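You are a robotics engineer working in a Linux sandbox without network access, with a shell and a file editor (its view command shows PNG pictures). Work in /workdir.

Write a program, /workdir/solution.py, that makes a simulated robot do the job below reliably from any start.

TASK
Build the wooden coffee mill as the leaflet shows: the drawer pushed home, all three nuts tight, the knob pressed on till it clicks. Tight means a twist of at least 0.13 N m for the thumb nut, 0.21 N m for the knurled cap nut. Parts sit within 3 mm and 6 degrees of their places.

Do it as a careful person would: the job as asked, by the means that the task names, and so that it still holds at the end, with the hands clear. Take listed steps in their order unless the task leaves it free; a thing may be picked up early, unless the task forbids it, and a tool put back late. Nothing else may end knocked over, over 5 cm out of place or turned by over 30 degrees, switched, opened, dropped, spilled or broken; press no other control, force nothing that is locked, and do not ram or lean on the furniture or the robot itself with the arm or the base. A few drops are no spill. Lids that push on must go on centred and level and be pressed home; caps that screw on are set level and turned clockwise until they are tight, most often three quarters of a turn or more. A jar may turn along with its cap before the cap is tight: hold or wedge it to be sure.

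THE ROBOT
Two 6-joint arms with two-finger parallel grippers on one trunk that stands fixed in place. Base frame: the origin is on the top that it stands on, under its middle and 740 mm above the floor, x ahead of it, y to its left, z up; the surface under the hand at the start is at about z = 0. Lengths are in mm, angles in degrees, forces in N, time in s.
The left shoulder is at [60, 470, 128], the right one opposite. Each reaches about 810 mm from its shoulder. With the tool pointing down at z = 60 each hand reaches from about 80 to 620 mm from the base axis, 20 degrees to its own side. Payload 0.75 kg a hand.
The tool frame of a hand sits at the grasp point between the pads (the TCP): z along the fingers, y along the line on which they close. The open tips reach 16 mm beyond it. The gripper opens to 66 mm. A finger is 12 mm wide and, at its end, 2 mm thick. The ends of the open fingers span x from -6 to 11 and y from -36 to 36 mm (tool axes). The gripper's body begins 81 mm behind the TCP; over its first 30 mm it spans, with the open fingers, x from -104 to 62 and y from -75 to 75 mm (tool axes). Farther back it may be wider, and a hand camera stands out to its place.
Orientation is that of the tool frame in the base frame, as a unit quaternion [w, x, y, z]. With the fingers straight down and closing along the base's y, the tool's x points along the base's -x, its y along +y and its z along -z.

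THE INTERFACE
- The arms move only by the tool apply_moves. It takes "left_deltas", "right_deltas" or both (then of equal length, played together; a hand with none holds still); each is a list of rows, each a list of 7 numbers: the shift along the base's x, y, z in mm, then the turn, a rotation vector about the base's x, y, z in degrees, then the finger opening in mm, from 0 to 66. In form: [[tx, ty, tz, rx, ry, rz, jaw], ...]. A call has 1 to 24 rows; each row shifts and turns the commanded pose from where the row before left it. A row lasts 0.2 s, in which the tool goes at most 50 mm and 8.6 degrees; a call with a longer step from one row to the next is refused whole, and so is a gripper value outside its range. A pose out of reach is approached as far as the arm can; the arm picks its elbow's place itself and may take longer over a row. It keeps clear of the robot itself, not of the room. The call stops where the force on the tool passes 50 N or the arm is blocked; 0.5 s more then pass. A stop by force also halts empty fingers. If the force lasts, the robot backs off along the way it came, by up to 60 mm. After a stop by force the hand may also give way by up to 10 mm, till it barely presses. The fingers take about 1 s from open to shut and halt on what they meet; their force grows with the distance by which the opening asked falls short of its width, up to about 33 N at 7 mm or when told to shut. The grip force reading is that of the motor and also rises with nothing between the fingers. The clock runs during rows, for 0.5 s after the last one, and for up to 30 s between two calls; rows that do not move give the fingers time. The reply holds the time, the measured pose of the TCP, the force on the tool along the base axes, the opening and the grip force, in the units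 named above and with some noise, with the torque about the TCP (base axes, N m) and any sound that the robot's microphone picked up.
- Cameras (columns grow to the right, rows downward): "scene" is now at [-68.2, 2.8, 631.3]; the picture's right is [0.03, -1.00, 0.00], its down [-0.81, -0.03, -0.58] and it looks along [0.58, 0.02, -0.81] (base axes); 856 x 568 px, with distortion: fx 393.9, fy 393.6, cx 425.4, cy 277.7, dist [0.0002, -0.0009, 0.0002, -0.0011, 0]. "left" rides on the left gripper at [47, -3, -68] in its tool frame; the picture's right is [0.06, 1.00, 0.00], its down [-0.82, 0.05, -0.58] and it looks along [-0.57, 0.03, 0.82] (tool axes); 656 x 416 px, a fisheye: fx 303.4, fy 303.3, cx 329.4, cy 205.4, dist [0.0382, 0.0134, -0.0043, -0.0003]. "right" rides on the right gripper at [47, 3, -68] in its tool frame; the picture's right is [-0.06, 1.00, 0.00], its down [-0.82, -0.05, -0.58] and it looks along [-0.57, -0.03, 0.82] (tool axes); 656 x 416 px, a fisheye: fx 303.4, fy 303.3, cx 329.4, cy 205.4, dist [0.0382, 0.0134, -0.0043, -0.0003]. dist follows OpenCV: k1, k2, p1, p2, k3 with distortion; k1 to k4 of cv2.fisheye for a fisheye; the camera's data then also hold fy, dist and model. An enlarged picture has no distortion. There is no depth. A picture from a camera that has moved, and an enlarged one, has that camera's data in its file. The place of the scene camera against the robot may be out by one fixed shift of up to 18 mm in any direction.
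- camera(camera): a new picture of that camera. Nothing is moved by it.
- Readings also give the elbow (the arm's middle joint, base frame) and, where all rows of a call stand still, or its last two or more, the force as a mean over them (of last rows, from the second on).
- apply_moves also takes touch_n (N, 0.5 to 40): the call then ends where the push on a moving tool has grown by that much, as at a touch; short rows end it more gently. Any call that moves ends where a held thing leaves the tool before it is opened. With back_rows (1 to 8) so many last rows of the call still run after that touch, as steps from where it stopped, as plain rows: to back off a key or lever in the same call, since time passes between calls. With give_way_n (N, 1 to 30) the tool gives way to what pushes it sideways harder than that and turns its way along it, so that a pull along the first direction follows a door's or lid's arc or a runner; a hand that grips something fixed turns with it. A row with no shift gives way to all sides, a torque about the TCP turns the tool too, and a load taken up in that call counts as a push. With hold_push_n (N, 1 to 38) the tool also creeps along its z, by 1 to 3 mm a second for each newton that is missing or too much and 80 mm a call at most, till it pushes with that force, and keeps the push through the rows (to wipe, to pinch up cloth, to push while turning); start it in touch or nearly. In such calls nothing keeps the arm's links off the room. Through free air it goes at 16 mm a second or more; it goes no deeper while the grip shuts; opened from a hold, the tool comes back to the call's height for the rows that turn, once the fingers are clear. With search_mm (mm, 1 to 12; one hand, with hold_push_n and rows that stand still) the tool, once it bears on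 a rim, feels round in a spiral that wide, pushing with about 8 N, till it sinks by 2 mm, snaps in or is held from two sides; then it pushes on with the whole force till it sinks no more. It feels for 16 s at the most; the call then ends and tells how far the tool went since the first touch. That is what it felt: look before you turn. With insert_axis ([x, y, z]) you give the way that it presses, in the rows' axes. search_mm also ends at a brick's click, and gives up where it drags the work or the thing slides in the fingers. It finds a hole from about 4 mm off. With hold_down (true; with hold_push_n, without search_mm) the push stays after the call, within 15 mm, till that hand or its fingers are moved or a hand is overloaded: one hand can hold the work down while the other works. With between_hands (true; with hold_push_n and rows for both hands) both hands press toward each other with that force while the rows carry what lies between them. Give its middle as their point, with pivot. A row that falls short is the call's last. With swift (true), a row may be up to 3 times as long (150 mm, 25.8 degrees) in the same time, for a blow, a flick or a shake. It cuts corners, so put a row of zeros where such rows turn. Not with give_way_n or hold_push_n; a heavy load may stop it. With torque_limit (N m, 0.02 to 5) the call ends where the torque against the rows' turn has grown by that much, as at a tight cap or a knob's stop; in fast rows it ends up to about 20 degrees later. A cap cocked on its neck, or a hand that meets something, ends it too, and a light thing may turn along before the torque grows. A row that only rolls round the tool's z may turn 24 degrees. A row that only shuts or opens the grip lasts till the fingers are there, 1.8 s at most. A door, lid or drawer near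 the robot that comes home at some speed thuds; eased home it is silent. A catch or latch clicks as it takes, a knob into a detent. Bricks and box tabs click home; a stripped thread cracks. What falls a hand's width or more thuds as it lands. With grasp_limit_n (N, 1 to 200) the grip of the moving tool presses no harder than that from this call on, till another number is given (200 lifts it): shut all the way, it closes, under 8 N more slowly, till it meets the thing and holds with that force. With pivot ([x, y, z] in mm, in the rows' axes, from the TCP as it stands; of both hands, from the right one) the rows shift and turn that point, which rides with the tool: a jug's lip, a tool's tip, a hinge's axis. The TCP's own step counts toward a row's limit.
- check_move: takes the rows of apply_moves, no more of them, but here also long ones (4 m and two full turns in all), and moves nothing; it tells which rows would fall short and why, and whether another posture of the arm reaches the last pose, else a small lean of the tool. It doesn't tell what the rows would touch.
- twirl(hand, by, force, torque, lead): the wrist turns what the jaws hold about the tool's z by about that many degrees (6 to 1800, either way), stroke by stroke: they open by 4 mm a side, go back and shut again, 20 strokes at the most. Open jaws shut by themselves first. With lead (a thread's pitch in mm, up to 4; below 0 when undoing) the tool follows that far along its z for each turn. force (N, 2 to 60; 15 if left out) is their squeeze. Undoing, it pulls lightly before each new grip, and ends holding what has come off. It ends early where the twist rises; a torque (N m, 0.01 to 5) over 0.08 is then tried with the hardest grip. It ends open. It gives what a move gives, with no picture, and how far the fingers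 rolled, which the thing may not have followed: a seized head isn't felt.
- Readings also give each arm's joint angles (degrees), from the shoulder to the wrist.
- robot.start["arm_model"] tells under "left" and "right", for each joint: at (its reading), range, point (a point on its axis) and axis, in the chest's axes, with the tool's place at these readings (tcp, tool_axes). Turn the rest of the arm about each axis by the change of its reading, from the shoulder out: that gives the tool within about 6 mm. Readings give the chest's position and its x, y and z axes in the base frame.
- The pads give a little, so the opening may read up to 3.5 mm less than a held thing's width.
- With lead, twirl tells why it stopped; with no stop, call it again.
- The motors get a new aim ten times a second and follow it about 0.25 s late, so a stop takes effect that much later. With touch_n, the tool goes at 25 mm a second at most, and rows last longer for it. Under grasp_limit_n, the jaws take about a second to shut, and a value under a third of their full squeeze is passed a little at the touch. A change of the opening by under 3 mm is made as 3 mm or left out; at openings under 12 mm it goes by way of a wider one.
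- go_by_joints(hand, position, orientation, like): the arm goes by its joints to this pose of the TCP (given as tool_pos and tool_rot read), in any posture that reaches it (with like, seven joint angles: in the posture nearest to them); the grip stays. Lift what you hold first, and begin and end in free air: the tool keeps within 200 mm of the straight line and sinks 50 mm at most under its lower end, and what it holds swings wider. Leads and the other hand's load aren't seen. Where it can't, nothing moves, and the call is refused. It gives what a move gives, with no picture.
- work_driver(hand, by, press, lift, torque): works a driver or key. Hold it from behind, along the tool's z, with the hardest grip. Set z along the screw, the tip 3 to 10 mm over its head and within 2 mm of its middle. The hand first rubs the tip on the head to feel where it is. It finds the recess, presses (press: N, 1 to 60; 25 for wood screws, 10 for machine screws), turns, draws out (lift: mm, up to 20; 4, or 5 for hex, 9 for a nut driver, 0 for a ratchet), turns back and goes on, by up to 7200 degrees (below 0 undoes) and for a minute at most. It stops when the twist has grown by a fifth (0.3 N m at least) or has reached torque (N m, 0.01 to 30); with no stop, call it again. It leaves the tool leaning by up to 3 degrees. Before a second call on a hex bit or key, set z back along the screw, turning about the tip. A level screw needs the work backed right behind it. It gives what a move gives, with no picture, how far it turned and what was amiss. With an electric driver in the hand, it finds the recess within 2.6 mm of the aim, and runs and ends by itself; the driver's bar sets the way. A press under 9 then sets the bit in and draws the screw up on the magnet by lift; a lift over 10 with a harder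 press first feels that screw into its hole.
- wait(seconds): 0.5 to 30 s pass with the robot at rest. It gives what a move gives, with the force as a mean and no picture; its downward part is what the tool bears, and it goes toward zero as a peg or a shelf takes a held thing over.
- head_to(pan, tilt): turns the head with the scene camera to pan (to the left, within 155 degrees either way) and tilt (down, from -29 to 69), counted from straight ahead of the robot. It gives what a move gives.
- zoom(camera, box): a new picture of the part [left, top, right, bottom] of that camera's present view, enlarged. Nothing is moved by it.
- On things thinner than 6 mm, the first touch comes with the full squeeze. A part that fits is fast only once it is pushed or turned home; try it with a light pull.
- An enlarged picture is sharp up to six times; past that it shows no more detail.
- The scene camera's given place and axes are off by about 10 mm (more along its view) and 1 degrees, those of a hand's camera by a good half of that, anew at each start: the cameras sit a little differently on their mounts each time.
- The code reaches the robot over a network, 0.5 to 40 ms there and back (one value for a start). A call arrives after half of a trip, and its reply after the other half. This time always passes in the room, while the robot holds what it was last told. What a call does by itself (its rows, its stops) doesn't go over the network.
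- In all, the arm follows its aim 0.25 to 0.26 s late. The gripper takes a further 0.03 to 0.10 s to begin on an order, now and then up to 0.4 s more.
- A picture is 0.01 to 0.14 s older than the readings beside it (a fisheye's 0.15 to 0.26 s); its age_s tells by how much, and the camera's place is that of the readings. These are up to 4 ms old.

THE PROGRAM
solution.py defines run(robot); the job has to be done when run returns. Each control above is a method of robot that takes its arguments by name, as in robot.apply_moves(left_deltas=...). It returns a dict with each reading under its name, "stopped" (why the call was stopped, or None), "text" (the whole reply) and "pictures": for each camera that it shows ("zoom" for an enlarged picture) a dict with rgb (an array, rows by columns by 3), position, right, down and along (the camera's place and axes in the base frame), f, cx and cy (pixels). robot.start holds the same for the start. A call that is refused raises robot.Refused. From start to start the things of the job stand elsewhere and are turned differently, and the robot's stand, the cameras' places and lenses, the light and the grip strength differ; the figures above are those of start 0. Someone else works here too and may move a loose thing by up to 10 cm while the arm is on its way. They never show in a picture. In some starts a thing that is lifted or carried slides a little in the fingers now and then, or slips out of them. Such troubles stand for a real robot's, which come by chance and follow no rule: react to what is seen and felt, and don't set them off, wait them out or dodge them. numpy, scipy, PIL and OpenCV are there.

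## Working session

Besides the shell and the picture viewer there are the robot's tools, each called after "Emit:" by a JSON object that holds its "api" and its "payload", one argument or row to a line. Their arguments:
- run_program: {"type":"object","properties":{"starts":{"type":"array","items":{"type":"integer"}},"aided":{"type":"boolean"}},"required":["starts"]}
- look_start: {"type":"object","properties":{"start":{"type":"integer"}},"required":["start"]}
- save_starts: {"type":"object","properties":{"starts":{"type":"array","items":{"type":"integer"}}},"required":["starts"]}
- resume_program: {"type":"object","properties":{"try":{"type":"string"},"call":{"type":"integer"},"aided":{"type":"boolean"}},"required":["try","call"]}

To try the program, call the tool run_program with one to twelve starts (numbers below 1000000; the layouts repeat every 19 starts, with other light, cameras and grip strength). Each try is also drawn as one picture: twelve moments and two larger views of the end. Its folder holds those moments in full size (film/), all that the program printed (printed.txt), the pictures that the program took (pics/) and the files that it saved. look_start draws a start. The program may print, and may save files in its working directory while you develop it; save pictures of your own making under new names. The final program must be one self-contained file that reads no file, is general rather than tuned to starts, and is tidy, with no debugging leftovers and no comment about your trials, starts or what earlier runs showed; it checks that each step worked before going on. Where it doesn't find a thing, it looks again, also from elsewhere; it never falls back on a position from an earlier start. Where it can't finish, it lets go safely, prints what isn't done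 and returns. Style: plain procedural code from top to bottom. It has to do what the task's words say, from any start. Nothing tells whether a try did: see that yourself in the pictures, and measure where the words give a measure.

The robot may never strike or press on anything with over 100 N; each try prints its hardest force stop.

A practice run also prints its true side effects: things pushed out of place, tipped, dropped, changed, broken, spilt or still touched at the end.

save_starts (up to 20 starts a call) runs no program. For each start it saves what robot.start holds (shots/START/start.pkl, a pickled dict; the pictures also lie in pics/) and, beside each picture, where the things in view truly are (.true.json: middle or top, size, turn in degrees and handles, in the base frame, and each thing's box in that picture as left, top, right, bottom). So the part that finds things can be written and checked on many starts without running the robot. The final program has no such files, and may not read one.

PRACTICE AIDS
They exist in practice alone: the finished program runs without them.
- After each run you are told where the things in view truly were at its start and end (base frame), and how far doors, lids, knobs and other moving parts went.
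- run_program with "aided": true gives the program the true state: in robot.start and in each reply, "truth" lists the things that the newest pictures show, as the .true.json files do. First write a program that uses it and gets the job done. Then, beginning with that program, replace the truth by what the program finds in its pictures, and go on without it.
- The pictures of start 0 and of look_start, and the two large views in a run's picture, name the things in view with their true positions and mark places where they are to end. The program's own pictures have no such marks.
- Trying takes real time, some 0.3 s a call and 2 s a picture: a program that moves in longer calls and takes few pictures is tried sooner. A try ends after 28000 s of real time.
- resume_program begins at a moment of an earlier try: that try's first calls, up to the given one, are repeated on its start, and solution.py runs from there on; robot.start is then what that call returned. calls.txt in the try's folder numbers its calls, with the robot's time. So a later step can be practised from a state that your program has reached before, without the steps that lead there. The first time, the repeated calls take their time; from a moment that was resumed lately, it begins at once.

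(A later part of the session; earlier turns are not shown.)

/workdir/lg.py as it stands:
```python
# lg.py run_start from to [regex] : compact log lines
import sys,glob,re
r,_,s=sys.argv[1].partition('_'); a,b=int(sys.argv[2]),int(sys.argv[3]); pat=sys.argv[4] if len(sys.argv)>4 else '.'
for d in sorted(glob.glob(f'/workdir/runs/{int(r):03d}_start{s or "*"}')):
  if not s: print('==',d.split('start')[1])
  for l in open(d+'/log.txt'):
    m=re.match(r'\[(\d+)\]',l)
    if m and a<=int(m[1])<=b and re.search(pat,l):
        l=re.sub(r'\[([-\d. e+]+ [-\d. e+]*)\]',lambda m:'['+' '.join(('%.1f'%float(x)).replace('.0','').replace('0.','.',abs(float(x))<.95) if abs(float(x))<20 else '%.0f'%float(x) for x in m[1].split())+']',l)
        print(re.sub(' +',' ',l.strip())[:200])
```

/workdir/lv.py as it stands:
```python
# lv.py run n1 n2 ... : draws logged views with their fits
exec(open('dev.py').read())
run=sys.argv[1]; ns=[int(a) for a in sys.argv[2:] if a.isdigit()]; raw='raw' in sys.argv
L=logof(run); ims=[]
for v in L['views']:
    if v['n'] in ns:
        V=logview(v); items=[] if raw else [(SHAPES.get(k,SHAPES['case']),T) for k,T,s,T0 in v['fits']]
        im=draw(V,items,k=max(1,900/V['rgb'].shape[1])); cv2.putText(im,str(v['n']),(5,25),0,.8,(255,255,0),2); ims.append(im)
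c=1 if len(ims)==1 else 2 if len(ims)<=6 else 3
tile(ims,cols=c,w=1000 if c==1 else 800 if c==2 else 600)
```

```bash
cd /workdir && python3 lg.py 35_32 130 330 "PRINT|drawer|SEAT|JAM|slid|CHECK|TEXT|STOP" | cut -c1-200; python3 lg.py 35_ 0 2000 "SEAT drawer|drawer out|JAM" | cut -c1-200; sed -n 1,118p src/j_seat.py
```

```text
[131] fit drawer share 0.21 moved [-1.1 -2.5 2.9 -1 -.2 -0] 1.1s
[132] fit drawer share 0.38 moved [17.5 -14.4 2.9 -24 -33 -.7] 2.0s
[136] fit drawer share 0.28 moved [-.2 .1 -.1 .2 .6 -.1] 1.1s
[137] fit drawer share 0.28 moved [-21 9.8 2.3 15.2 37 -1.2] 3.2s
[140] fit drawer share 0.27 moved [0 -0 .1 -.1 -.2 .1] 1.1s
[147] fit drawer share 0.31 moved [-0 -.1 .1 .1 .3 .1] 1.3s
[154] fit drawer share 0.32 moved [-.1 -.1 .1 -.1 .4 0] 0.7s
[180] SEAT drawer 0.31 [-.8 -.1 0 -.3 .3 -.5]
[180] CHECKPOINT drawer resume at 178 287.6
[216] SEAT shaft 0.26 [-.7 -.8 2.9 1.2 .6 .6]
[216] CHECKPOINT shaft resume at 214 336.2
[244] CHECKPOINT perched resume at 244 376.5
[273] CHECKPOINT perched resume at 273 405.3
[303] CHECKPOINT perched resume at 303 435.1
[323] PRINT Trying again, as the ring does not go on.
[323] CHECKPOINT failed resume at 323 453.5
== 19
[167] SEAT drawer 0.28 [1.3 -.1 -.3 .1 0 1]
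== 20
[220] SEAT drawer 0.18 [.9 -.7 .3 -.1 -.1 .3]
[223] SEAT drawer 0.31 [.6 .1 -.4 .1 .2 .1]
== 21
[185] SEAT drawer 0.32 [.3 .2 .2 .2 .5 .2]
== 22
[274] SEAT drawer 0.41 [-.9 .7 -.3 -.1 -0 .6]
== 23
[198] SEAT drawer 0.41 [.5 -.8 -.1 -1.3 .1 -.1]
== 24
[224] SEAT drawer 0.33 [.8 -.8 -0 -1 0 -.1]
== 25
[221] SEAT drawer 0.34 [.5 .1 -.2 -.1 0 -0]
== 26
[149] SEAT drawer 0.37 [-.2 .1 -.1 -.1 -.2 -0]
== 27
[215] SEAT drawer 0.3 [-1.1 -.2 -.2 0 -0 -.3]
== 28
[227] SEAT drawer 0.31 [1.3 -7.8 -.4 .1 .1 1]
[232] SEAT drawer 0.32 [1.3 -7.6 -.4 .2 .2 1]
[252] SEAT drawer 0.23 [.4 -.1 .2 -0 .3 .2]
== 31
[156] SEAT drawer 0.18 [-.8 -0 -.3 .6 -.1 -.8]
[159] SEAT drawer 0.27 [.3 -1.7 .2 -.9 0 .4]
== 32
[180] SEAT drawer 0.31 [-.8 -.1 0 -.3 .3 -.5]
# ---------------------------------------------------------------- putting parts into the mill
# Each part's guide, its seat in the guide's frame, and the heights over the seat from which the hand looks.

CRANK_YAW = 60.0
HALF_IN = 42.0  # how far out the drawer still is when the fingers have to let go of it
DRAWER_WAY = ((HALF_IN, 0), (70, 0), (102, 0), (112, 22))  # how far out and how high it is as it comes in
SEATS = {
    'drawer': ('case', flat(0, -56, 12), ()),
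    'shaft': ('case', flat(0, 0, 81, CRANK_YAW), (32, 14)),
    'ring': ('case', flat(0, 0, 88), (114, 18)),
    'hopper': ('case', flat(0, 0, 80), (122, 34)),
    'bridge': ('case', flat(0, 0, 136), (68, 39)),
    'thumb nut 1': ('case', flat(POSTS[0], 0, 146), (36, 17)),
    'thumb nut 2': ('case', flat(POSTS[1], 0, 146), (36, 17)),
    'collar': ('shaft', flat(0, 0, 65), (62,)),
    'wheel': ('shaft', flat(0, 0, 78), (52,)),
    'crank': ('shaft', flat(0, 0, 88), (46, 29)),
    'cap nut': ('shaft', flat(0, 0, 101.2), (36, 17)),
    'knob': ('crank', flat(CRANK_ARM, 0, 9), (42, 23)),
}


def seat_of(name):
    guide, seat, _ = SEATS[name]
    return place_of(guide) @ seat


def in_case(at):
    return inv(place_of('case')) @ at


def mill_solids():
    """The case with the large parts that sit in it, in its own frame, and everything else that may hide them."""
    names = [name for name in ('drawer', 'hopper', 'bridge') if name in state['done']]
    solids = SHAPES['case'] + [body for name in names for body in placed(shape_of(name), things[name]['seat'])]
    return solids, all_but('case', *names)


def all_but(*names):
    return [body for name in things if name not in names and not missing([name])
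            for body in placed(shape_of(name), place_of(name))]


def fit_mill(view, within, turn):
    """Where the case is in a picture, if it has been shifted and turned by so much at most, and how sure that is."""
    case = place_of('case')
    poses = spun(flat(*case[:2, 3], 0, yaw_of(case)), sorted(range(-turn, turn + 1, 7), key=abs))
    solids, others = mill_solids()
    return fit_near(solids, poses, view, within, (30, 30, 2, 0.4, 0.4, 10), others)


def see_mill(views, within=8):
    """Corrects the belief of where the case stands."""
    solids, others = mill_solids()
    fits = [fit_near(solids, [place_of('case')], views[0], within, (8, 8, 2, 0.4, 0.4, 4), others)]
    if fits[0][1] < ENOUGH:
        fits.append(fit_mill(views[0], 40, 42))
    at, share = refine(solids, surest(fits)[0], views, (2, 2, 2, 0.4, 0.4, 1), others, (0.8, 0.5, 0.4))
    if share < 0.12:
        raise Failed('the case is not where it was')
    note_place('case', at=at)


def find_mill():
    """Finds the case again, where it may have been shifted and turned."""
    for hand in lookouts(carry(place_of('case'), 70 * Z), 250, 4, (15, 0, 30)):
        view = hand_view(hand)
        at, share = surest([fit_mill(view, 35, 42), fit_mill(view, 120, 84)])
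        if share > ENOUGH:
            return note_place('case', at=at)
    raise Failed('the case is nowhere to be seen')


def see_seated(name, view, spread=(1, 1, 0.2, 0.5, 0.5, 6), within=2.0, yaws=(0,)):
    at, share = fit_near(shape_of(name), spun(place_of(name), yaws), view, within, spread, all_but(name))
    if share > 0.12:
        note_place(name, seat=in_case(at))
    return share


def sight(hand, name):
    """Looks at the held part and at where it is to go."""
    guide = SEATS[name][0]
    points = dots_of(name)
    if guide != 'case':
        points = np.vstack([points, carry(seat_of(name), [[0, 0, -10], [0, 0, 20]])])
    close, whole = hand_view(hand, points, 10), hand_view(hand)
    if not see_in_hand(hand, name, close, 3):
        raise Failed(f'the {name} does not sit in the fingers as it should')
    see_mill([whole, close])
    if guide != 'case':
        see_seated(guide, close)


def lower_onto(hand, name, planned, heights, lowest=0.0):
    """Lines the held part up over its seat, with a look from each of these heights, and lowers it."""
    def aim(height):
        return lifted(tool_for(name, alike(name, seat_of(name), planned)), height)

    if size(gap(tool_now(hand), aim(heights[0]))) > 12:
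        travel(hand, aim(heights[0] + 3))
    for height in heights:
        creep(hand, aim(height), -Z, 4.0, 25.0, 12.0)
        sight(hand, name)
    creep(hand, aim(heights[-1] - 3), -Z, 2.0)
    settle(hand, aim(heights[-1] - 3))
    creep(hand, aim(lowest), -Z, longest=6.0)


def height_of(name):
    """How high a part is over its seat."""
    return carry(inv(seat_of(name)), place_of(name)[:3, 3])[2]


def drawer_at(out, height=0.0):
    return seat_of('drawer') @ pose((0, -out, height))
```

```bash
cd /workdir && sed -n 118,340p src/j_seat.py
```

```text
def plan_for(name, at):
    """The best way to bring a part from this place into the mill."""
    if name == 'drawer':
        goal = drawer_at(HALF_IN)
        return best_grip(name, at, goal[None], [drawer_at(*step) @ inv(goal) for step in DRAWER_WAY],
                         lambda grip: grip[1, 0] < 0)
    return best_grip(name, at, turned_ways(name, seat_of(name)), lifts(*np.linspace(3, SEATS[name][2][0] + 6, 4)),
                     lambda grip: 'nut' not in name or grip[2, 2] < -0.999, carry(place_of('case'), 110 * Z))


def ways_to_rest(name, spot):
    """Sets of poses in which to let go of a part at a spot. One that isn't upright may drop the last degrees."""
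    kind, tilt = things[name]['kind'], tilt_of(place_of(name))

    def tipped(yaws, tilts):
        return on_spot(kind, [T for yaw in yaws for a in tilts for T in spun(flat(0, 0, 0, yaw) @ pose(turn=a * Y), ROUND)], spot)

    if tilt < 45:
        return [turned_ways(name, on_spot(kind, [flat(0, 0, 0, yaw_of(place_of(name)) + turn)], spot)[0])
                for turn in range(0, PERIOD.get(kind, 1), 60)]
    return ([tipped(ROUND, [0] if kind == 'shaft' else [0, 14])]
            + [tipped([yaw - 15, yaw + 15], [tilt] if tilt < 135 else [90, 102]) for yaw in range(0, 360, 60)])


def plan_relay(name, onward):
    """The best way to set a part down elsewhere. onward gives the cost of going on from a place."""
    at = place_of(name)
    spots, tight = free_spots(name)
    far = from_shoulders(spots)
    giver = from_shoulders(at[:3, 3]).argmin()
    plans = [(np.inf,)]
    for taker in np.argsort(from_shoulders(seat_of(name)[:3, 3] if name == 'drawer' else state['work place'][:3, 3])):
        costs = (tight + np.linalg.norm(spots - at[:3, 3], axis=1) / 400 + beyond(far[giver], 480, 645)
                 + beyond(far[taker], 470, 555) + beyond(-far.min(0), -260, -180))
        for _ in range(3):
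            spot = spots[costs.argmin()]
            if costs.min() >= min(plan[0] for plan in plans) - 2:
                break
            for goals in ways_to_rest(name, spot):
                cost, *plan = best_grip(name, at, goals, lifts(3, 30, 60))
                if cost + costs.min() < min(plan[0] for plan in plans):
                    plans.append((cost + costs.min() + onward(come_to_rest(name, plan[-1])), *plan))
            costs[np.linalg.norm(spots - spot, axis=1) < 60] = np.inf
    return min(plans, key=lambda plan: plan[0])


def relay(name, hand, grip, width, goal):
    pick(hand, name, grip, width)
    set_down(hand, name, goal)


def take(name):
    """Takes a part up so that it can go into the mill, if need be by way of other places on the table."""
    for relays_left in (3, 2, 1, 0):
        if name == 'ring':
            see_lugs()
        cost, *plan = plan_for(name, place_of(name))
        if cost <= 8 or not relays_left:
            break
        detour, *first = plan_relay(name, lambda at: min(plan_for(name, at)[0], 60 + tilt_of(at) / 3))
        say('relay', name, cost, detour, first[:1], first and first[-1][:3, 3], first and tilt_of(first[-1]))
        if detour + (10 if name == 'shaft' else 2) >= cost:
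            break
        relay(name, *first)
    if cost == np.inf:
        raise Failed(f'no grip brings the {name} into the mill')
    hand, grip, width, goal = plan
    say('=====', name, cost, hand, 'pitch', 180 - tilt_of(grip))
    pick(hand, name, grip, width)
    return hand, goal


def is_home(name, at):
    miss = gap(np.eye(4), inv(seat_of(name)) @ at)
    return (-miss[1] < 2.0 if name == 'drawer' else miss[2] < 3.5) and size(miss[3:5]) < 6


def look_at_seat(name):
    """Looks from the side whether a part is at its seat or over it. Returns its pose, if it is."""
    seat, dots = in_case(seat_of(name)), carry(seat_of(name), all_dots(shape_of(name)))
    yaws = FACETS.get(things[name]['kind'], {'shaft': range(-30, 30, 10), 'crank': range(-9, 10, 3)}.get(name, [0]))
    shifts = np.arange(0, 90, 1.5)[:, None] * -Y if name == 'drawer' else np.arange(0, 22, 1.5)[:, None] * Z
    spread = (0.7, 3, 0.7, 1, 1, 1) if name == 'drawer' else (0.7, 0.7, 3, 3, 3, 10)
    point = carry(seat_of(name), (0, -15, 30)) if name == 'drawer' else dots[dots[:, 2] > dots[:, 2].max() - 20].mean(0)

    def in_sight(eye):
        return (~hidden(all_but(name), dots[::len(dots) // 150 + 1], eye)).mean()

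    most = max(in_sight(point + 130 * (heading(side) + Z)) for side in ROUND[::3])
    fits = [(None, ENOUGH)]
    for hand in lookouts(point, 180, 4, (36, 24, 12, 0), suits=lambda eye: in_sight(eye) >= 0.6 * most):
        close = hand_view(hand, dots, 22)
        see_mill([hand_view(hand), close], 15)
        poses = [place_of('case') @ pose(shift) @ T for shift in shifts for T in spun(seat, yaws)]
        at, share = fit_among(shape_of(name), poses, close, 0.8, spread, all_but(name))
        say('SEAT', name, round(share, 2), gap(np.eye(4), inv(seat_of(name)) @ at))
        if share > SURE or share > ENOUGH and is_home(name, at):
            return at
        fits.append((at, share))
    return surest(fits)[0]


def check_seat(name):
    """Makes sure that a part is home. If it isn't, notes where it has stuck."""
    at = look_at_seat(name)
    if at is None:
        note_lost(name)
        raise Failed(f'the {name} is not at its seat')
    if not is_home(name, at):
        note_place(name, **({'seat': in_case(at)} if name in FASTENED else {'at': at}))
        raise Failed(f'the {name} is not home')
    turn = yaw_of(inv(seat_of(name)) @ at) * (name in ('shaft', 'crank'))
    note_place(name, seat=in_case(seat_of(name) @ flat(0, 0, 0, turn)))


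ENGAGED = {'shaft': 3, 'ring': 3, 'hopper': 8, 'bridge': 10, 'collar': 12, 'wheel': 4, 'crank': 5, 'knob': 11}
FASTENED = ('drawer', 'thumb nut 1', 'thumb nut 2', 'cap nut', 'knob')


def work_in(hand, name, planned):
    """Turns a perched part to and fro about its axis under a light push, till it sinks."""
    def aim(height, turn):
        return tool_for(name, alike(name, seat_of(name), planned) @ flat(0, 0, height, turn))

    perched = height_of(name)
    glide(hand, aim(perched - 6, 0), 2.0)
    for turn in (1.5, 3, 4.5, 2, 0, -1.5, -3, -4.5, -6, -7.5, -4, 0, 4, 6, 7.5):
        glide(hand, aim(height_of(name), turn), 2.0)
        say('work in', turn, height_of(name))
        if height_of(name) < perched - 2.5:
            return creep(hand, aim(0, turn), -Z, longest=6.0)
    relax(hand)


def slide_on(name):
    hand, goal = take(name)
    for attempt in range(3):
        lower_onto(hand, name, goal, SEATS[name][2][-1 if attempt else 0:])
        if height_of(name) > ENGAGED[name]:
            checkpoint('perched')
            work_in(hand, name, goal)
        sight(hand, name)
        say('rel', gap(seat_of(name), alike(name, place_of(name), seat_of(name))))
        if height_of(name) < ENGAGED[name]:
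            break
        rise(hand, 12)
    else:
        raise Failed(f'the {name} does not go on')
    let_go(hand, name, seat=in_case(alike(name, seat_of(name), place_of(name))))
    back_off(hand, 30)


def fingertips(point, pitches):
    """Poses with the shut fingertips at this point."""
    return np.array([pointing(point, yaw, pitch) @ pose(-TIP) for yaw in ROUND for pitch in pitches])


def easiest(hand, poses, backs, *but):
    """The easiest of these poses for the shut hand, coming in through these steps back: its cost, the hand, the pose."""
    costs = mill_effort(hand, np.array(backs) @ poses[:, None], 0.0, *but)
    return costs.min(), hand, poses[costs.argmin()]


def drawer_out():
    return -carry(inv(seat_of('drawer')), place_of('drawer')[:3, 3])[1]


def put_drawer():
    """Sets the drawer's far end on the sill before the opening, and slides it in as far as the fingers allow."""
    def aim(out, height):
        return tool_for('drawer', drawer_at(out, height))

    hand, _ = take('drawer')
    travel(hand, aim(*DRAWER_WAY[-1]))
    sight(hand, 'drawer')
    for _ in range(3):
        glide(hand, aim(102, 6), 5.0)
        sight(hand, 'drawer')
        settle(hand, aim(96, 4.5), Z, 1.2)
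        creep(hand, aim(95.5, -0.7), -Z, give=4.0)
        for out in (80, HALF_IN):
            creep(hand, aim(out, 0.2), place_of('case')[:3, 1], 3.0, 8.0, 16.0)
            sight(hand, 'drawer')
            say('rel', gap(np.eye(4), inv(seat_of('drawer')) @ place_of('drawer')))
            if drawer_out() > out + 10:
                break
        else:
            let_go(hand, 'drawer', seat=in_case(drawer_at(drawer_out())))
            return back_off(hand, 45)
        creep(hand, aim(106, 1), -place_of('case')[:3, 1], 4.0, 20.0, 25.0)
    raise Failed('the drawer does not go into its opening')


def push_drawer():
    """Pushes the drawer home by its knob, with the shut fingers. Where it wedges, the push changes its slope."""
    inward, poses = place_of('case')[:3, 1], fingertips(carry(drawer_at(0), (0, -55, 16)), PITCHES)
    for _ in range(5):
        poses[:, :3, 3] += clearance(pair(FINGERS, 0), poses, placed(SHAPES['drawer'], drawer_at(0)))[:, None] * inward
    before = pose(-(drawer_out() + 10) * inward)
    backs = [np.eye(4), before, lifted(before, 40)]
    cost, hand, T = min((easiest(hand, poses, backs, 'drawer') for hand in HANDS), key=lambda plan: plan[0])
    if cost == np.inf:
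        raise Failed('no hand gets in front of the drawer')
    say('push', cost, hand, 180 - tilt_of(T))
    park(other(hand))
    state['jaw'][hand] = 0
    travel(hand, lifted(before, 40) @ T)
    creep(hand, before @ T, -Z, 2.0)
    for lift in (1, 3, -1, 2):
        if creep(hand, pose(5 * inward) @ T, inward, longest=8.0, give=16.0) < 12:
            break
        say('JAM', lift)
        press(hand, angles_now(hand), 6 * inward + lift * Z)
        relax(hand)
    rise(hand, 15, -inward)
    back_off(hand, 50)
```

```bash
cd /workdir && python3 lg.py 35_32 196 345 | cut -c1-170 | grep -v "fit ring\|lugs" | awk 'NR<=135'
```

```text
[196] move right 4 cmd [1 -2.2 -2.1] got [-.4 -.9 -2.2] at [308 -134 184] F [1.9 2.5 2.8] gap 10.9
[198] fit shaft share 0.36 moved [-0 .1 -.1 0 0 .9] 0.3s
[198] fit mix share 0.30 moved [-.4 -.5 .2 0 .1 .2] 0.6s
[199] move right 4 cmd [-1.2 .6 -4.3] got [-.3 -.7 -3.7] at [308 -135 180] F [1.6 2.4 3.3] gap 10.9
[200] move right 5 cmd [.2 .3 -6] got [.8 .2 -5.3] at [308 -134 175] F [1.5 .1 2.9] gap 10.9
[201] move right 5 cmd [-.7 0 -4.8] got [-.8 .2 -5.4] at [308 -134 169] F [5.5 6.7 9.5] gap 10.9
[202] move right 2 cmd [.7 -.6 -1.6] got [.3 .1 -.1] at [308 -134 169] F [3 5.9 11.6] gap 10.9
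[203] move right 2 cmd [-.1 -.3 -1.4] got [0 0 0] at [308 -134 169] F [4.7 6.8 11.6] gap 10.9
[204] move right 3 cmd [-0 -.6 -1.4] got [0 -.1 -0] at [308 -134 169] F [2.1 2.9 10.5] gap 10.9
[205] move right 3 cmd [-1.2 -.3 -2.2] got [-0 .1 -0] at [308 -134 169] F [0 .7 9.7] gap 10.9
[206] move right 4 cmd [.6 .4 -3.3] got [-0 -.1 -.1] at [308 -134 169] F [-.4 -1.4 13.2] gap 10.9
[209] fit shaft share 0.34 moved [-.4 .1 .2 .1 .2 1] 0.3s
[209] fit mix share 0.31 moved [-.4 .1 .4 .1 .1 .1] 0.4s
[209] rel [-.1 .4 1.1 .4 0 1.1]
[211] move right 3 cmd [0 0 0] got [.4 -.3 .1] at [308 -135 169] F [-.9 -2.6 -3.8] gap 20.8
[212] move right 6 cmd [-1 .3 41] got [-.7 .8 33] at [307 -134 202] F [.6 1.3 -5.6] gap 20.8
[213] move right 7 cmd [-51 -62 50] got [-50 -62 55] at [257 -196 258] F [5.2 5.6 4.3] gap 20.8
[214] move right 3 cmd [0 0 0] got [-.5 .4 -0] at [257 -195 258] F [1.3 2.6 .6] gap 66.0
[216] fit mix share 0.29 moved [1.3 .1 -.8 0 0 -.2] 0.5s
[216] SEAT shaft 0.26 [-.7 -.8 2.9 1.2 .6 .6]
[216] CHECKPOINT shaft resume at 214 336.2
[217] move right 10 cmd [201 -25 -175] got [202 -24 -166] at [459 -219 92] F [2.2 .2 3.7] gap 66.0
[219] move right 8 cmd [-55 65 123] got [-58 62 115] at [400 -157 207] F [-8.4 -10.4 -6] gap 66.0
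[220] ===== ring 4.094503777067647 right pitch 15.0
[221] move right 12 cmd [71 -.3 -122] got [70 -1.4 -121] at [470 -158 86] F [-10.5 -10.7 .2] gap 60.1
[223] move right 4 cmd [-1 -11.3 -41] got [.1 -8.5 -37] at [470 -167 49] F [2 1.6 4.4] gap 60.1
[225] move right 5 cmd [1.2 -2.5 -11.8] got [2.4 -2.4 -11.8] at [472 -169 37] F [2.4 1.9 3.4] gap 60.1
[226] move right 5 cmd [.8 -3 -5.3] got [-.7 -4 -9.6] at [472 -173 27] F [5.2 4.5 1.9] gap 60.1
[227] move right 3 cmd [0 0 0] got [0 -.4 -.4] at [472 -173 27] F [9.4 9.1 7.1] gap 43.9 {'grasp_limit_n': 200}
[228] move right 5 cmd [2.9 3.4 47] got [.3 1 30] at [472 -173 56] F [1.6 .7 -7.8] gap 43.9
[230] move right 14 cmd [-171 36 161] got [-163 40 173] at [309 -133 230] F [10.1 15.4 4.2] gap 43.9
[232] fit mix share 0.30 moved [-.5 -.5 -.4 -.1 -.2 0] 1.3s
[233] move right 7 cmd [1.3 -1.9 -26] got [.3 -1.6 -25] at [309 -134 205] F [10.4 14.8 3.2] gap 43.9
[234] move right 5 cmd [-.3 1.4 -27] got [-1.3 .8 -27] at [308 -133 178] F [9.9 13.6 2.1] gap 43.9
[235] move right 5 cmd [2.1 .2 -35] got [.2 .6 -23] at [308 -133 155] F [.1 1.5 3.5] gap 43.9
[236] move right 5 cmd [.6 -1 -17] got [1.2 -.6 -17.9] at [310 -133 137] F [1.2 1 3.5] gap 43.9
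[237] move right 5 cmd [-1.2 .1 -2.9] got [-1.2 -.7 -6.2] at [308 -134 131] F [3.9 5.3 2.1] gap 43.9
[239] fit mix share 0.42 moved [-0 -.1 .6 -.2 .2 -.2] 1.4s
[240] move right 4 cmd [1.4 .2 -4] got [1.3 .3 -1.8] at [310 -134 129] F [2 3.3 2.9] gap 43.9
[241] move right 5 cmd [-1.3 0.9 -6.3] got [.7 0 -5.5] at [310 -134 124] F [-1.4 -2.3 1.6] gap 43.9
[242] move right 5 cmd [-1.7 .6 -6] got [-.9 .5 -2.8] at [310 -133 121] F [6.2 7.1 12.8] gap 43.9
[243] move right 5 cmd [-.1 -.5 -5.4] got [-0 -.1 -0] at [310 -133 121] F [4.9 5.2 17.5] gap 43.9
[244] CHECKPOINT perched resume at 244 376.5
[245] move right 5 cmd [-1.9 -1.1 -14] got [.2 .1 -.1] at [310 -133 121] F [1 .4 13.7] gap 43.9
[246] move right 2 cmd [1.6 2.3 4.1] got [.5 .8 0] at [310 -133 121] F [-5.6 -9.1 5.9] gap 43.9
[246] work in 1.5 7.730183956584909
[247] move right 2 cmd [-3.5 -3.9 0] got [-.6 -.2 -0] at [310 -133 121] F [3.7 3.9 8.7] gap 43.9
[247] work in 3 7.729262909012192
[248] move right 2 cmd [-.2 .2 3] got [-.8 -.5 -.3] at [309 -133 121] F [7.7 9.5 9.5] gap 43.9
[248] work in 4.5 7.447742713455455
[249] move right 2 cmd [.8 -.3 1.1] got [-.4 -.1 .1] at [308 -133 121] F [7.5 7.5 9.5] gap 43.9
[249] work in 2 7.501215756811462
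[250] move right 2 cmd [1 .2 -0] got [0 -.4 .1] at [308 -134 121] F [4.9 7.8 9.3] gap 43.9
[250] work in 0 7.552497147610495
[251] move right 2 cmd [2.3 2.3 -0.9] got [.3 .9 .2] at [309 -133 121] F [-7.5 -10.1 2.6] gap 43.9
[251] work in -1.5 7.726988275808424
[252] move right 2 cmd [0 -1.4 -.1] got [0 0 .1] at [309 -133 121] F [-1.7 -1.3 4.3] gap 43.9
[252] work in -3 7.779300319521852
[253] move right 2 cmd [-.8 -2.6 .7] got [.1 -.4 -0] at [309 -133 121] F [3.4 4.2 6] gap 43.9
[253] work in -4.5 7.726131912508521
[254] move right 2 cmd [.6 -.3 -.2] got [.8 -2 .1] at [310 -135 121] F [-2.7 -4.5 1.8] gap 43.9
[254] work in -6 7.770185082154228
[255] move right 2 cmd [.4 2.5 .4] got [-.1 .5 -.2] at [310 -135 121] F [-2.5 -3.5 2] gap 43.9
[255] work in -7.5 7.614141362014749
[256] move right 2 cmd [.3 2.9 -.9] got [1.1 1.5 -0] at [311 -133 121] F [-6.5 -8.7 4] gap 43.9
[256] work in -4 7.564659520055187
[257] move right 2 cmd [-1.6 -.1 -1.3] got [-0 1.2 .1] at [311 -132 121] F [-4.7 -7 3.4] gap 43.9
[257] work in 0 7.635600920892614
[258] move right 3 cmd [-2.9 -2.8 -.8] got [-2.1 -.8 .1] at [309 -133 121] F [-.3 -.1 5.2] gap 43.9
[258] work in 4 7.791052078703856
[259] move right 2 cmd [.1 -.6 .3] got [.1 -0 -0] at [309 -133 121] F [4.9 6.1 10.1] gap 43.9
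[259] work in 6 7.764066815960263
[260] move right 2 cmd [-0 -.5 2.1] got [-.8 -1.3 -.3] at [308 -134 121] F [6.6 10.8 9.8] gap 43.9
[260] work in 7.5 7.472173385887928
[263] fit mix share 0.37 moved [.5 .2 -.2 0 -0 -.3] 0.7s
[263] rel [-1.3 -.9 7.7 .4 .2 8.4]
[264] move right 3 cmd [.6 .8 23] got [-.1 .7 15.2] at [308 -134 136] F [.2 .6 -7.1] gap 43.9
[265] move right 4 cmd [2.7 .6 -14.7] got [2.3 1.6 -2.9] at [310 -132 133] F [-3.8 -3.7 -1.3] gap 43.9
[267] fit mix share 0.36 moved [-.4 -0 -0 -.1 -0 .2] 2.1s
[268] move right 4 cmd [-3.2 -4.5 -7.5] got [-1.2 -2.9 -5.3] at [309 -135 128] F [1.1 1.8 2.9] gap 43.9
[269] move right 2 cmd [1.5 5.4 2.9] got [.9 1.3 0] at [310 -134 128] F [-7.8 -10.2 -3.9] gap 43.9
[270] move right 5 cmd [-2.3 -3.2 -9.7] got [-1 -.1 -5.7] at [309 -134 122] F [2 2.8 3] gap 43.9
[271] move right 5 cmd [.7 .1 -6] got [.2 .2 -1.2] at [309 -134 121] F [3.4 4.7 14.5] gap 43.9
[272] move right 5 cmd [.3 -.1 -5.5] got [.4 .5 0] at [309 -133 121] F [3.2 3.8 20] gap 43.9
[273] CHECKPOINT perched resume at 273 405.3
[274] move right 5 cmd [-.8 -1.7 -13.7] got [.2 .2 -.2] at [310 -133 121] F [-.4 -1.9 11.6] gap 43.9
[275] move right 2 cmd [.6 2.2 3.7] got [.2 .8 0] at [310 -132 121] F [-6.4 -8.8 4.5] gap 43.9
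[275] work in 1.5 7.821926959125747
[276] move right 2 cmd [-2.2 -3.1 -.4] got [-.4 -.5 .1] at [309 -133 121] F [-.5 -1.6 4.9] gap 43.9
[276] work in 3 7.928758114719855
[277] move right 2 cmd [-.8 -1 2.5] got [-.5 -.8 0] at [309 -133 121] F [6.2 7.4 8.9] gap 43.9
[277] work in 4.5 7.952363075132936
[278] move right 2 cmd [.6 -.2 .8] got [-.5 -.8 -.2] at [308 -134 121] F [4.2 6.5 8] gap 43.9
[278] work in 2 7.782822500625585
[279] move right 2 cmd [2.5 3.4 -.1] got [-.1 .6 .1] at [308 -134 121] F [-1.2 -1.7 7.8] gap 43.9
[279] work in 0 7.8470396277661365
[280] move right 2 cmd [.7 .1 -2.9] got [.8 1.5 .1] at [309 -132 121] F [-7.3 -10.6 4.8] gap 43.9
[280] work in -1.5 7.958730044904485
[281] move right 2 cmd [-1.6 -3.7 4] got [-.3 -.5 -.1] at [309 -133 121] F [5.1 9.2 7.2] gap 43.9
[281] work in -3 7.867590424785135
[282] move right 2 cmd [-.1 -1.5 .2] got [-.8 -.8 .1] at [308 -134 121] F [3 4.6 4.7] gap 43.9
[282] work in -4.5 7.920552227592665
[283] move right 2 cmd [3 2.1 -.2] got [1.2 -1.1 -.1] at [309 -135 121] F [-6.3 -10 -.9] gap 43.9
[283] work in -6 7.865664965382365
[284] move right 2 cmd [1.4 2.6 .1] got [1.4 .8 0] at [311 -134 121] F [-7.1 -9.6 .7] gap 43.9
[284] work in -7.5 7.867743295830607
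[285] move right 2 cmd [-2.6 -.2 .3] got [.2 .5 .1] at [311 -133 121] F [-.3 -1.5 4.2] gap 43.9
[285] work in -4 7.914917035761292
[286] move right 2 cmd [-1.5 .4 -2.7] got [-.5 .1 -.1] at [310 -133 121] F [-6.2 -8.4 3.4] gap 43.9
[286] work in 0 7.789175767225601
[287] move right 2 cmd [-1.4 .1 -.2] got [-1.4 0 0] at [309 -133 121] F [-6.1 -8.2 3.4] gap 43.9
[287] work in 4 7.8066339878422895
[288] move right 2 cmd [-.1 .2 -.6] got [.2 .2 -.2] at [309 -133 121] F [-.6 -.6 5.5] gap 43.9
[288] work in 6 7.6184714716998485
[289] move right 2 cmd [-1.2 -1.1 .3] got [.2 .6 .1] at [309 -132 121] F [6.2 6.6 12.1] gap 43.9
[289] work in 7.5 7.735204486939708
[292] fit mix share 0.38 moved [.4 .5 0 .2 -.1 .1] 1.0s
[292] rel [.4 .5 7.8 .3 .4 7.7]
[293] move right 3 cmd [.5 .8 23] got [.3 .7 14.6] at [310 -132 135] F [-.6 .4 -7.1] gap 43.9
[294] move right 4 cmd [-1.9 -3.9 -7.6] got [-1.6 -1.5 -2.9] at [308 -133 132] F [9.1 13 0] gap 43.9
[296] fit mix share 0.42 moved [-.3 -.3 .1 -.1 .1 -.1] 0.7s
[297] move right 4 cmd [1 .1 -9.1] got [.4 -.6 -.8] at [308 -134 132] F [-1.2 .4 .9] gap 43.9
[298] move right 4 cmd [.5 .5 -8.7] got [.7 .7 -7.5] at [309 -133 124] F [2 2.1 2.7] gap 43.9
[299] move right 2 cmd [-.7 .4 14.1] got [.5 -.4 4.6] at [310 -134 129] F [8.8 13 -.2] gap 43.9
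[300] move right 5 cmd [-1.4 .8 -17.8] got [-.1 .2 -7.3] at [310 -133 121] F [-1.9 -2 2] gap 43.9
[301] move right 5 cmd [-.5 .2 -5.2] got [.5 .3 -.6] at [310 -133 121] F [4.9 5.9 14.1] gap 43.9
[302] move right 5 cmd [-.7 -.6 -6.1] got [-0 0 -0] at [310 -133 121] F [2 .4 18] gap 43.9
[303] CHECKPOINT perched resume at 303 435.1
[304] move right 5 cmd [-2.3 -1.4 -14] got [-0 .1 -0] at [310 -133 121] F [4.1 5.6 16.1] gap 43.9
[305] move right 2 cmd [.7 2.5 4] got [.2 .6 -.2] at [310 -132 121] F [-6 -9.8 4.3] gap 43.9
[305] work in 1.5 7.676045906477967
[306] move right 2 cmd [-3.1 -3 -.3] got [-.8 .1 .1] at [309 -132 121] F [5.8 6.5 9.8] gap 43.9
[306] work in 3 7.736229968960842
[307] move right 2 cmd [-1.3 -1.4 1.6] got [-1.1 -.2 -0] at [308 -133 121] F [7.5 9.2 9.7] gap 43.9
[307] work in 4.5 7.725987712406834
```

```bash
cd /workdir && python3 lg.py 35_32 217 400 "fit ring|lugs|rel |SEAT|PRINT|=====" | cut -c1-170; python3 lv.py 35_32 224 231 238 261 && echo ok
```

```text
[218] fit ring share 0.31 moved [-.3 .2 -1.2 -.1 .1 .3] 0.8s
[218] lugs 0.0 2.7
[220] fit ring share 0.36 moved [.7 -1.3 1.2 -.1 -.4 -.1] 0.5s
[220] lugs 0.0 2.6
[220] ===== ring 4.094503777067647 right pitch 15.0
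[222] fit ring share 0.33 moved [-1.4 2 -.1 .2 -0 -.1] 0.6s
[222] lugs 0.0 3.1
[224] fit ring share 0.29 moved [-.1 -.3 -.1 -0 .1 .1] 0.8s
[224] lugs 0.0 1.7
[229] fit ring share 0.40 moved [-1.3 .4 .3 .4 -0 0] 0.4s
[229] lugs -7.5 1.0
[232] fit ring share 0.45 moved [-0 -0 0 -0 .2 -0] 0.9s
[232] lugs 28.5 0.4
[239] fit ring share 0.39 moved [-.1 -.1 .1 -.5 .2 -.1] 0.7s
[239] lugs 0.0 0.1
[263] fit ring share 0.42 moved [-.1 .1 .1 .4 .3 0] 0.7s
[263] lugs 0.0 0.1
[263] rel [-1.3 -.9 7.7 .4 .2 8.4]
[267] fit ring share 0.38 moved [0 -.1 0 -.2 -.1 -.1] 1.1s
[267] lugs 0.0 0.1
[292] fit ring share 0.39 moved [-0 .1 0 .4 .2 -.1] 0.3s
[292] lugs 0.0 0.0
[292] rel [.4 .5 7.8 .3 .4 7.7]
[296] fit ring share 0.39 moved [-.1 -.1 .1 -.3 .2 -.1] 0.2s
[296] lugs 0.0 0.0
[322] fit ring share 0.38 moved [-0 .1 .1 .4 .1 .1] 0.2s
[322] lugs 0.0 0.2
[322] rel [.4 .5 7.8 .3 .2 8.1]
[323] PRINT Trying again, as the ring does not go on.
[338] fit ring share 0.28 moved [-.4 -.7 1.4 -.2 -.2 .7] 0.3s
[338] lugs -21.0 3.4
[340] fit ring share 0.31 moved [.8 0 .6 -.1 0 -.5] 0.4s
[340] lugs 0.0 2.0
[342] fit ring share 0.33 moved [-0 -.5 -.4 -.2 -.2 -0] 0.3s
[342] lugs 0.0 2.2
[342] ===== ring 4.045776714860399 right pitch 15.0
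[344] fit ring share 0.35 moved [-.3 .8 -1.2 -.1 -0 -.3] 0.4s
[344] lugs 0.0 2.8
[346] fit ring share 0.34 moved [-0 -.2 .7 -0 .1 .1] 0.5s
[346] lugs 0.0 2.5
[352] fit ring share 0.47 moved [-.7 .9 .2 .1 -0 0] 0.3s
[352] lugs -4.5 0.8
[355] fit ring share 0.46 moved [-0 .1 -0 .4 .1 0] 0.2s
[355] lugs 0.0 0.3
[362] fit ring share 0.42 moved [-0 -.1 .1 -.5 0 -0] 0.3s
[362] lugs 0.0 0.3
[372] fit ring share 0.42 moved [.1 .3 -.1 1.1 -.3 0] 0.2s
[372] lugs 0.0 0.1
[372] rel [-.7 -.7 1.1 1.4 -.9 .1]
[379] SEAT ring 0.33 [-.2 -.3 .5 -.2 .1 -.8]
[379] ===== hopper 4.17094378383456 right pitch 30.0
ok
```

View /workdir/m.png

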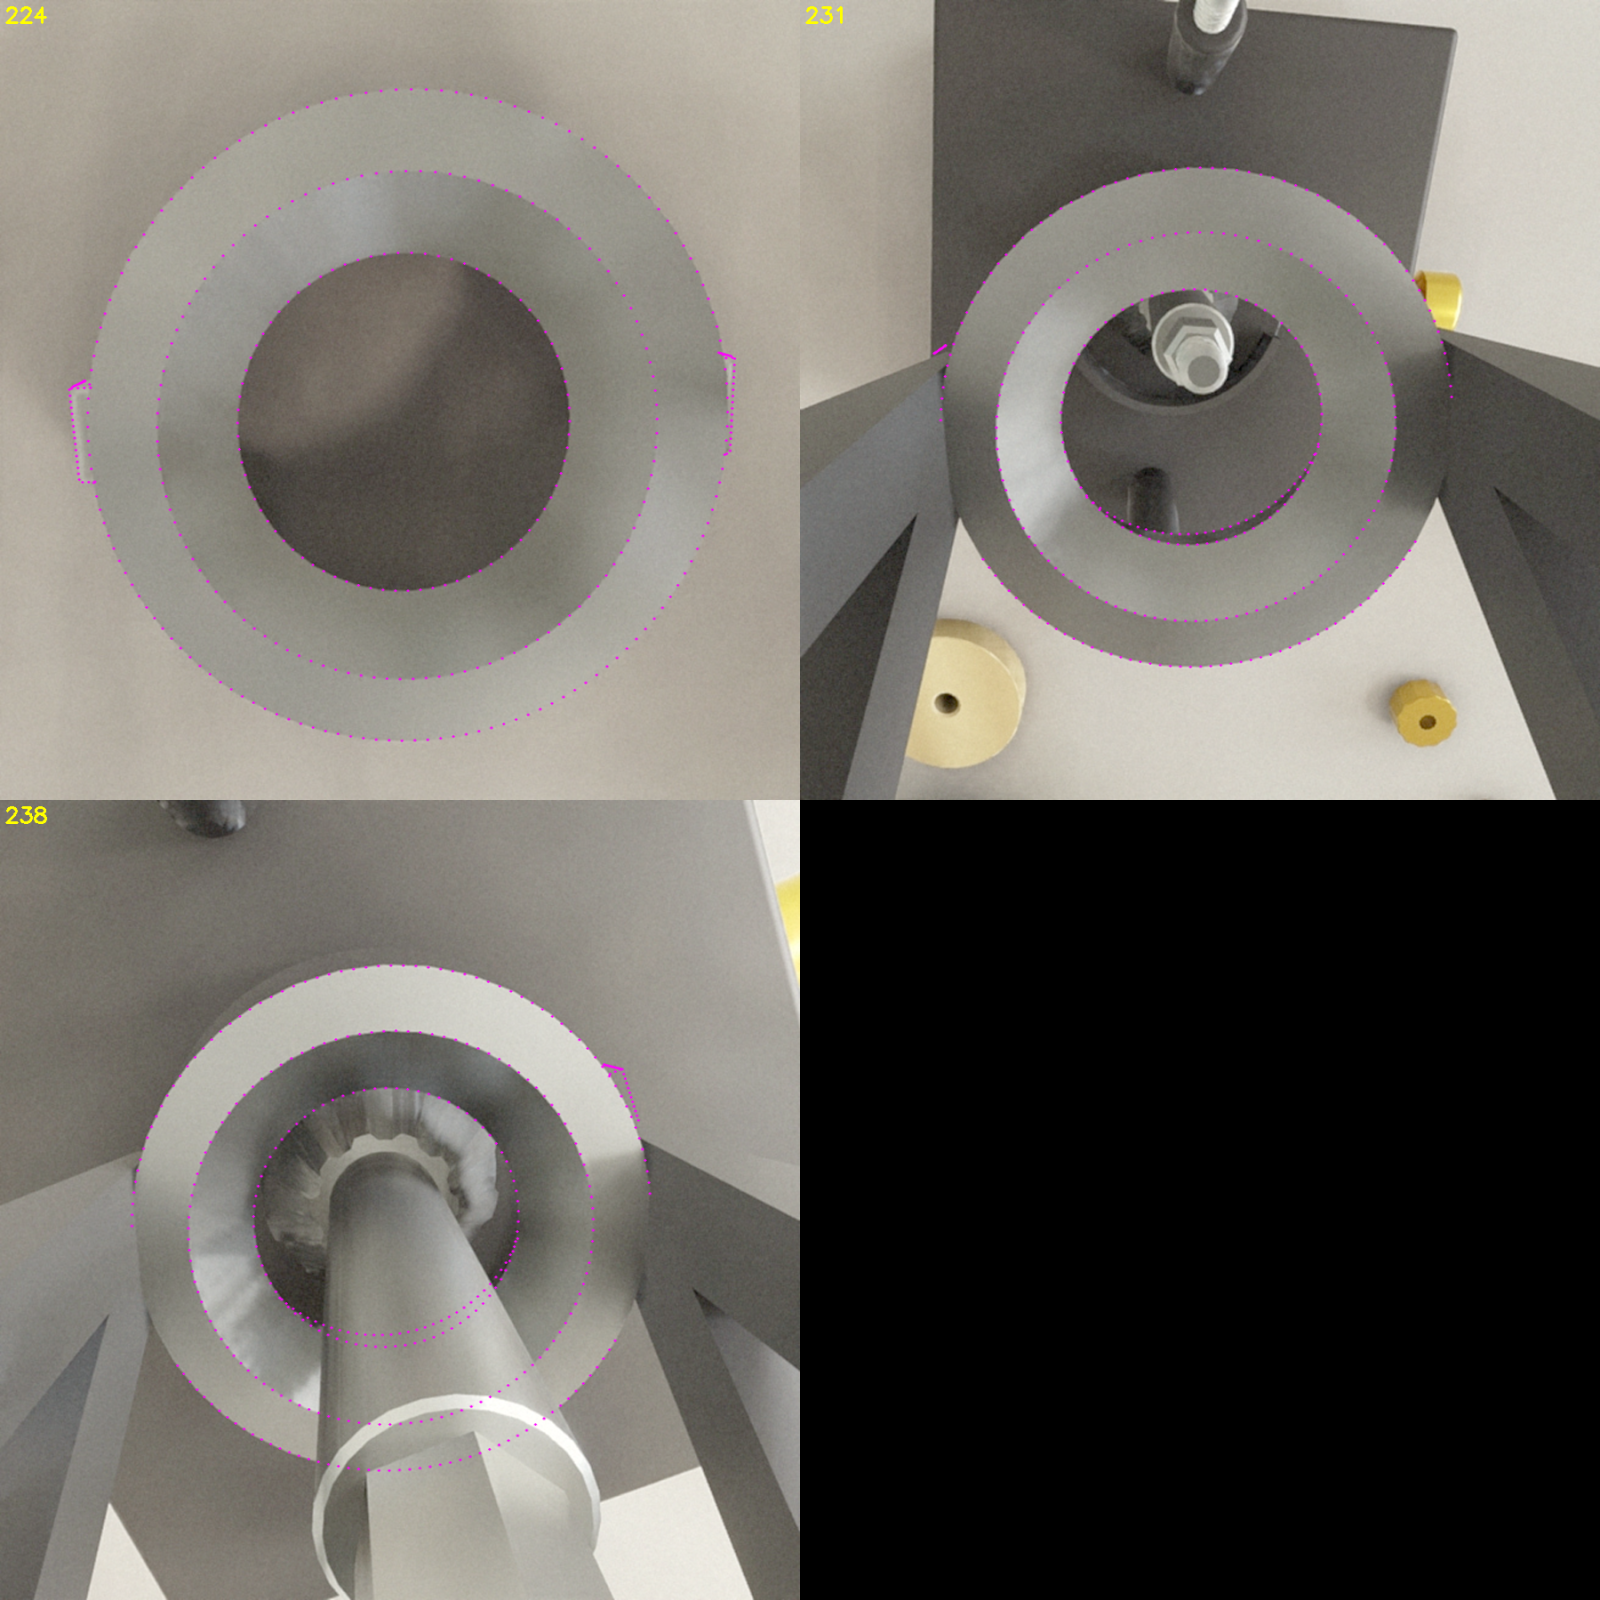

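```bash
cd /workdir && python3 lg.py 35_ 0 2000 "lugs|==== ring|SEAT ring" | grep -v "^$" | sed 's/\[[0-9]*\] //' | sed 's/lugs /(/; s/===== ring [0-9.]*/ TAKE/; s/SEAT ring.*/ SEAT/' | tr '\n' ' ' | sed 's/== /\n/g' | grep -v "^26" | cut -c1-330; sed -n 1,60p src/h_plan.py
```

```text
19 (0.0 2.8 (0.0 2.8  TAKE left pitch 14.999999999999972 (0.0 2.8 (0.0 2.5 (0.0 4.8 (0.0 4.4 (0.0 4.2 (-1.5 4.0  SEAT 
20 (-1.5 2.8 (0.0 2.4  TAKE left pitch 15.0 (0.0 3.4 (-1.5 3.1 (0.0 3.8 (0.0 3.7 (0.0 3.7 (0.0 2.0  SEAT 
21 (0.0 1.4 (0.0 3.7  TAKE left pitch 15.0 (0.0 2.7 (0.0 2.9 (0.0 0.4 (-6.0 0.5 (0.0 0.4 (0.0 0.0  SEAT 
22 (-87.0 4.5 (-9.0 1.2  TAKE left pitch 15.0 (0.0 5.2 (0.0 3.7 (-4.5 1.2 (-1.5 1.0 (-1.5 0.9 (-76.5 0.9  SEAT 
23 (0.0 2.1 (0.0 4.0  TAKE left pitch 15.0 (0.0 2.3 (0.0 1.3 (0.0 3.3 (0.0 2.7 (0.0 3.3 (12.0 1.2  SEAT 
24 (0.0 2.0 (0.0 4.9  TAKE left pitch 15.0 (0.0 1.9 (0.0 2.2 (0.0 2.1 (0.0 2.5 (0.0 2.3 (0.0 0.1  SEAT 
25 (0.0 4.2 (0.0 4.0  TAKE left pitch 14.999999999999972 (1.5 4.2 (0.0 3.8 (0.0 2.3 (0.0 2.5 (0.0 4.9 (75.0 2.2  SEAT 
27 (46.5 3.4 (0.0 2.6  TAKE left pitch 15.0 (0.0 2.5 (0.0 2.0 (3.0 0.8 (1.5 0.7 (-48.0 1.0 (-43.5 1.0 (42.0 0.2 (-63.0 1.6  SEAT 
28 (-15.0 4.2 (0.0 2.4  TAKE left pitch 15.0 (1.5 2.5 (0.0 1.5 (0.0 4.3 (0.0 4.6 (0.0 4.1 (-1.5 1.0  SEAT 
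31 (0.0 2.8 (0.0 4.4  TAKE left pitch 0.0 (0.0 4.9 (0.0 4.6 (0.0 5.1 (1.5 4.5 (0.0 4.6 (3.0 2.8  SEAT 
32 (0.0 2.7 (0.0 2.6  TAKE right pitch 15.0 (0.0 3.1 (0.0 1.7 (-7.5 1.0 (28.5 0.4 (0.0 0.1 (0.0 0.1 (0.0 0.1 (0.0 0.0 (0.0 0.0 (0.0 0.2 (-21.0 3.4 (0.0 2.0 (0.0 2.2  TAKE right pitch 15.0 (0.0 2.8 (0.0 2.5 (-4.5 0.8 (0.0 0.3 (0.0 0.3 (0.0 0.1  SEAT 
# ---------------------------------------------------------------- choosing grips

ROUND = np.arange(0, 360, 15)
PITCHES = (0, -15, 15, -30, 30, 45)
LYING = tuple(side * pitch for pitch in (40, 50, 60, 75, 90, 105, 120) for side in (-1, 1))
UPENDED = tuple(side * pitch for pitch in (130, 140, 150, 175) for side in (-1, 1))


def grips(width, spots, turns, pitches, cost=0.0, pad=2.0):
    """Tool poses in a part's frame. A spot is x, y, the height of the fingertips' lowest corner, and a yaw."""
    return [(flat(0, 0, 0, turn) @ pointing((x, y, low + 5 * np.abs(heading(pitch)).sum()), yaw, pitch)
             @ pose((-pad, 0, 5 - TIP[2])), width, cost)
            for x, y, low, yaw in spots for turn in turns for pitch in pitches]


GRIPS = {
    'case': [grip for yaw in (0, -12, 12, -20, 20)
             for grip in grips(53.8, [(0, 0, 86, yaw)], (0, 180), (-40, -30, -15, 30, 38, 45), abs(yaw) / 12)],
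    'drawer': grips(56, [(0, 14, 12, 90)], [0], PITCHES + (8, 22, 38)) + grips(56, [(0, 36, 12, 90)], [0], PITCHES, 1.0)
    + grips(56, [(0, 36, 12, -90), (0, 70, 12, -90), (0, 70, 12, 90)], [0], PITCHES, 2.0),
    'shaft': grips(12, [(0, 0, 72, 0)], ROUND, PITCHES + LYING),
    'ring': grips(45.9, [(0, 0, 9.5, 0)], ROUND, PITCHES + LYING)
    + grips(45.9, [(0, 0, 3, yaw) for yaw in range(45, 136, 15)], (0, 180), UPENDED),
    'hopper': grips(3.2, [(0, -37.2, 37, 0), (0, 37.2, 37, 0)], ROUND, PITCHES + (-50, -40, 38, 55))
    + grips(3.4, [(0, -29.1, 0, 0), (0, 29.1, 0, 0)], ROUND, UPENDED),
    'bridge': grips(25.9, [(0, 0, 2, 0)], (0, 180), PITCHES)
    + grips(25.9, [(0, 0, 2, yaw) for yaw in (-30, -15, 15, 30)], (0, 180), PITCHES, 0.5),
    'thumb nut': grips(22.3, [(0, 0, 2.5, 0)], ROUND, PITCHES + LYING, pad=0),
    'collar': grips(20.8, [(0, 0, 2.5, 0)], ROUND, PITCHES + LYING),
    'wheel': grips(35, [(0, 0, 2, 0)], ROUND, PITCHES) + grips(35, [(0, 0, -0.5, 0)], ROUND, LYING, 1.0),
    'crank': grips(11.7, [(22, 0, 2, 0), (22, 0, 2, 180)], [0], PITCHES)
    + grips(21.9, [(0, 0, 2.5, yaw) for yaw in (-40, -20, 20, 40, 140, 160, 200, 220)], [0], PITCHES, 3.0),
    'cap nut': grips(23.5, [(0, 0, 2.5, 0)], ROUND, PITCHES + LYING, pad=0),
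    'knob': grips(29.6, [(0, 0, 22, 0)], ROUND, PITCHES + LYING + UPENDED),
}
PERIOD = {'case': 360, 'drawer': 360, 'crank': 360, 'ring': 180, 'bridge': 180, 'shaft': 60}  # the rest are round
LEVEL = 0.14  # how much the line on which the fingers close may slope
HOVER = 60.0  # how far back from a grip the hand first looks


def wide_for(width):
    return min(66.0, width + 14)


def loose_for(width):
    return min(66.0, width + 8)


def strain(hand, poses):
    """How awkward each pose is for the arm; without limit where it is out of reach."""
    q = angles_for(hand, poses)
    pitch = np.degrees(np.arccos(np.clip(-poses[..., 2, 2], -1, 1)))
    cost = ((np.maximum(48 - q[..., 2], 0) / 12) ** 2 + (pitch / 28) ** 2 + (q[..., 5] / 140) ** 4
            + (np.maximum(30 - q[..., 4], 0) / 10) ** 2)
    return np.where(within_reach(q), cost, np.inf)


def effort(hand, ways, opening, strangers, familiars, nearest):
    """The cost of each way, which is a row of tool poses: its strain, and how near it comes to things.
```

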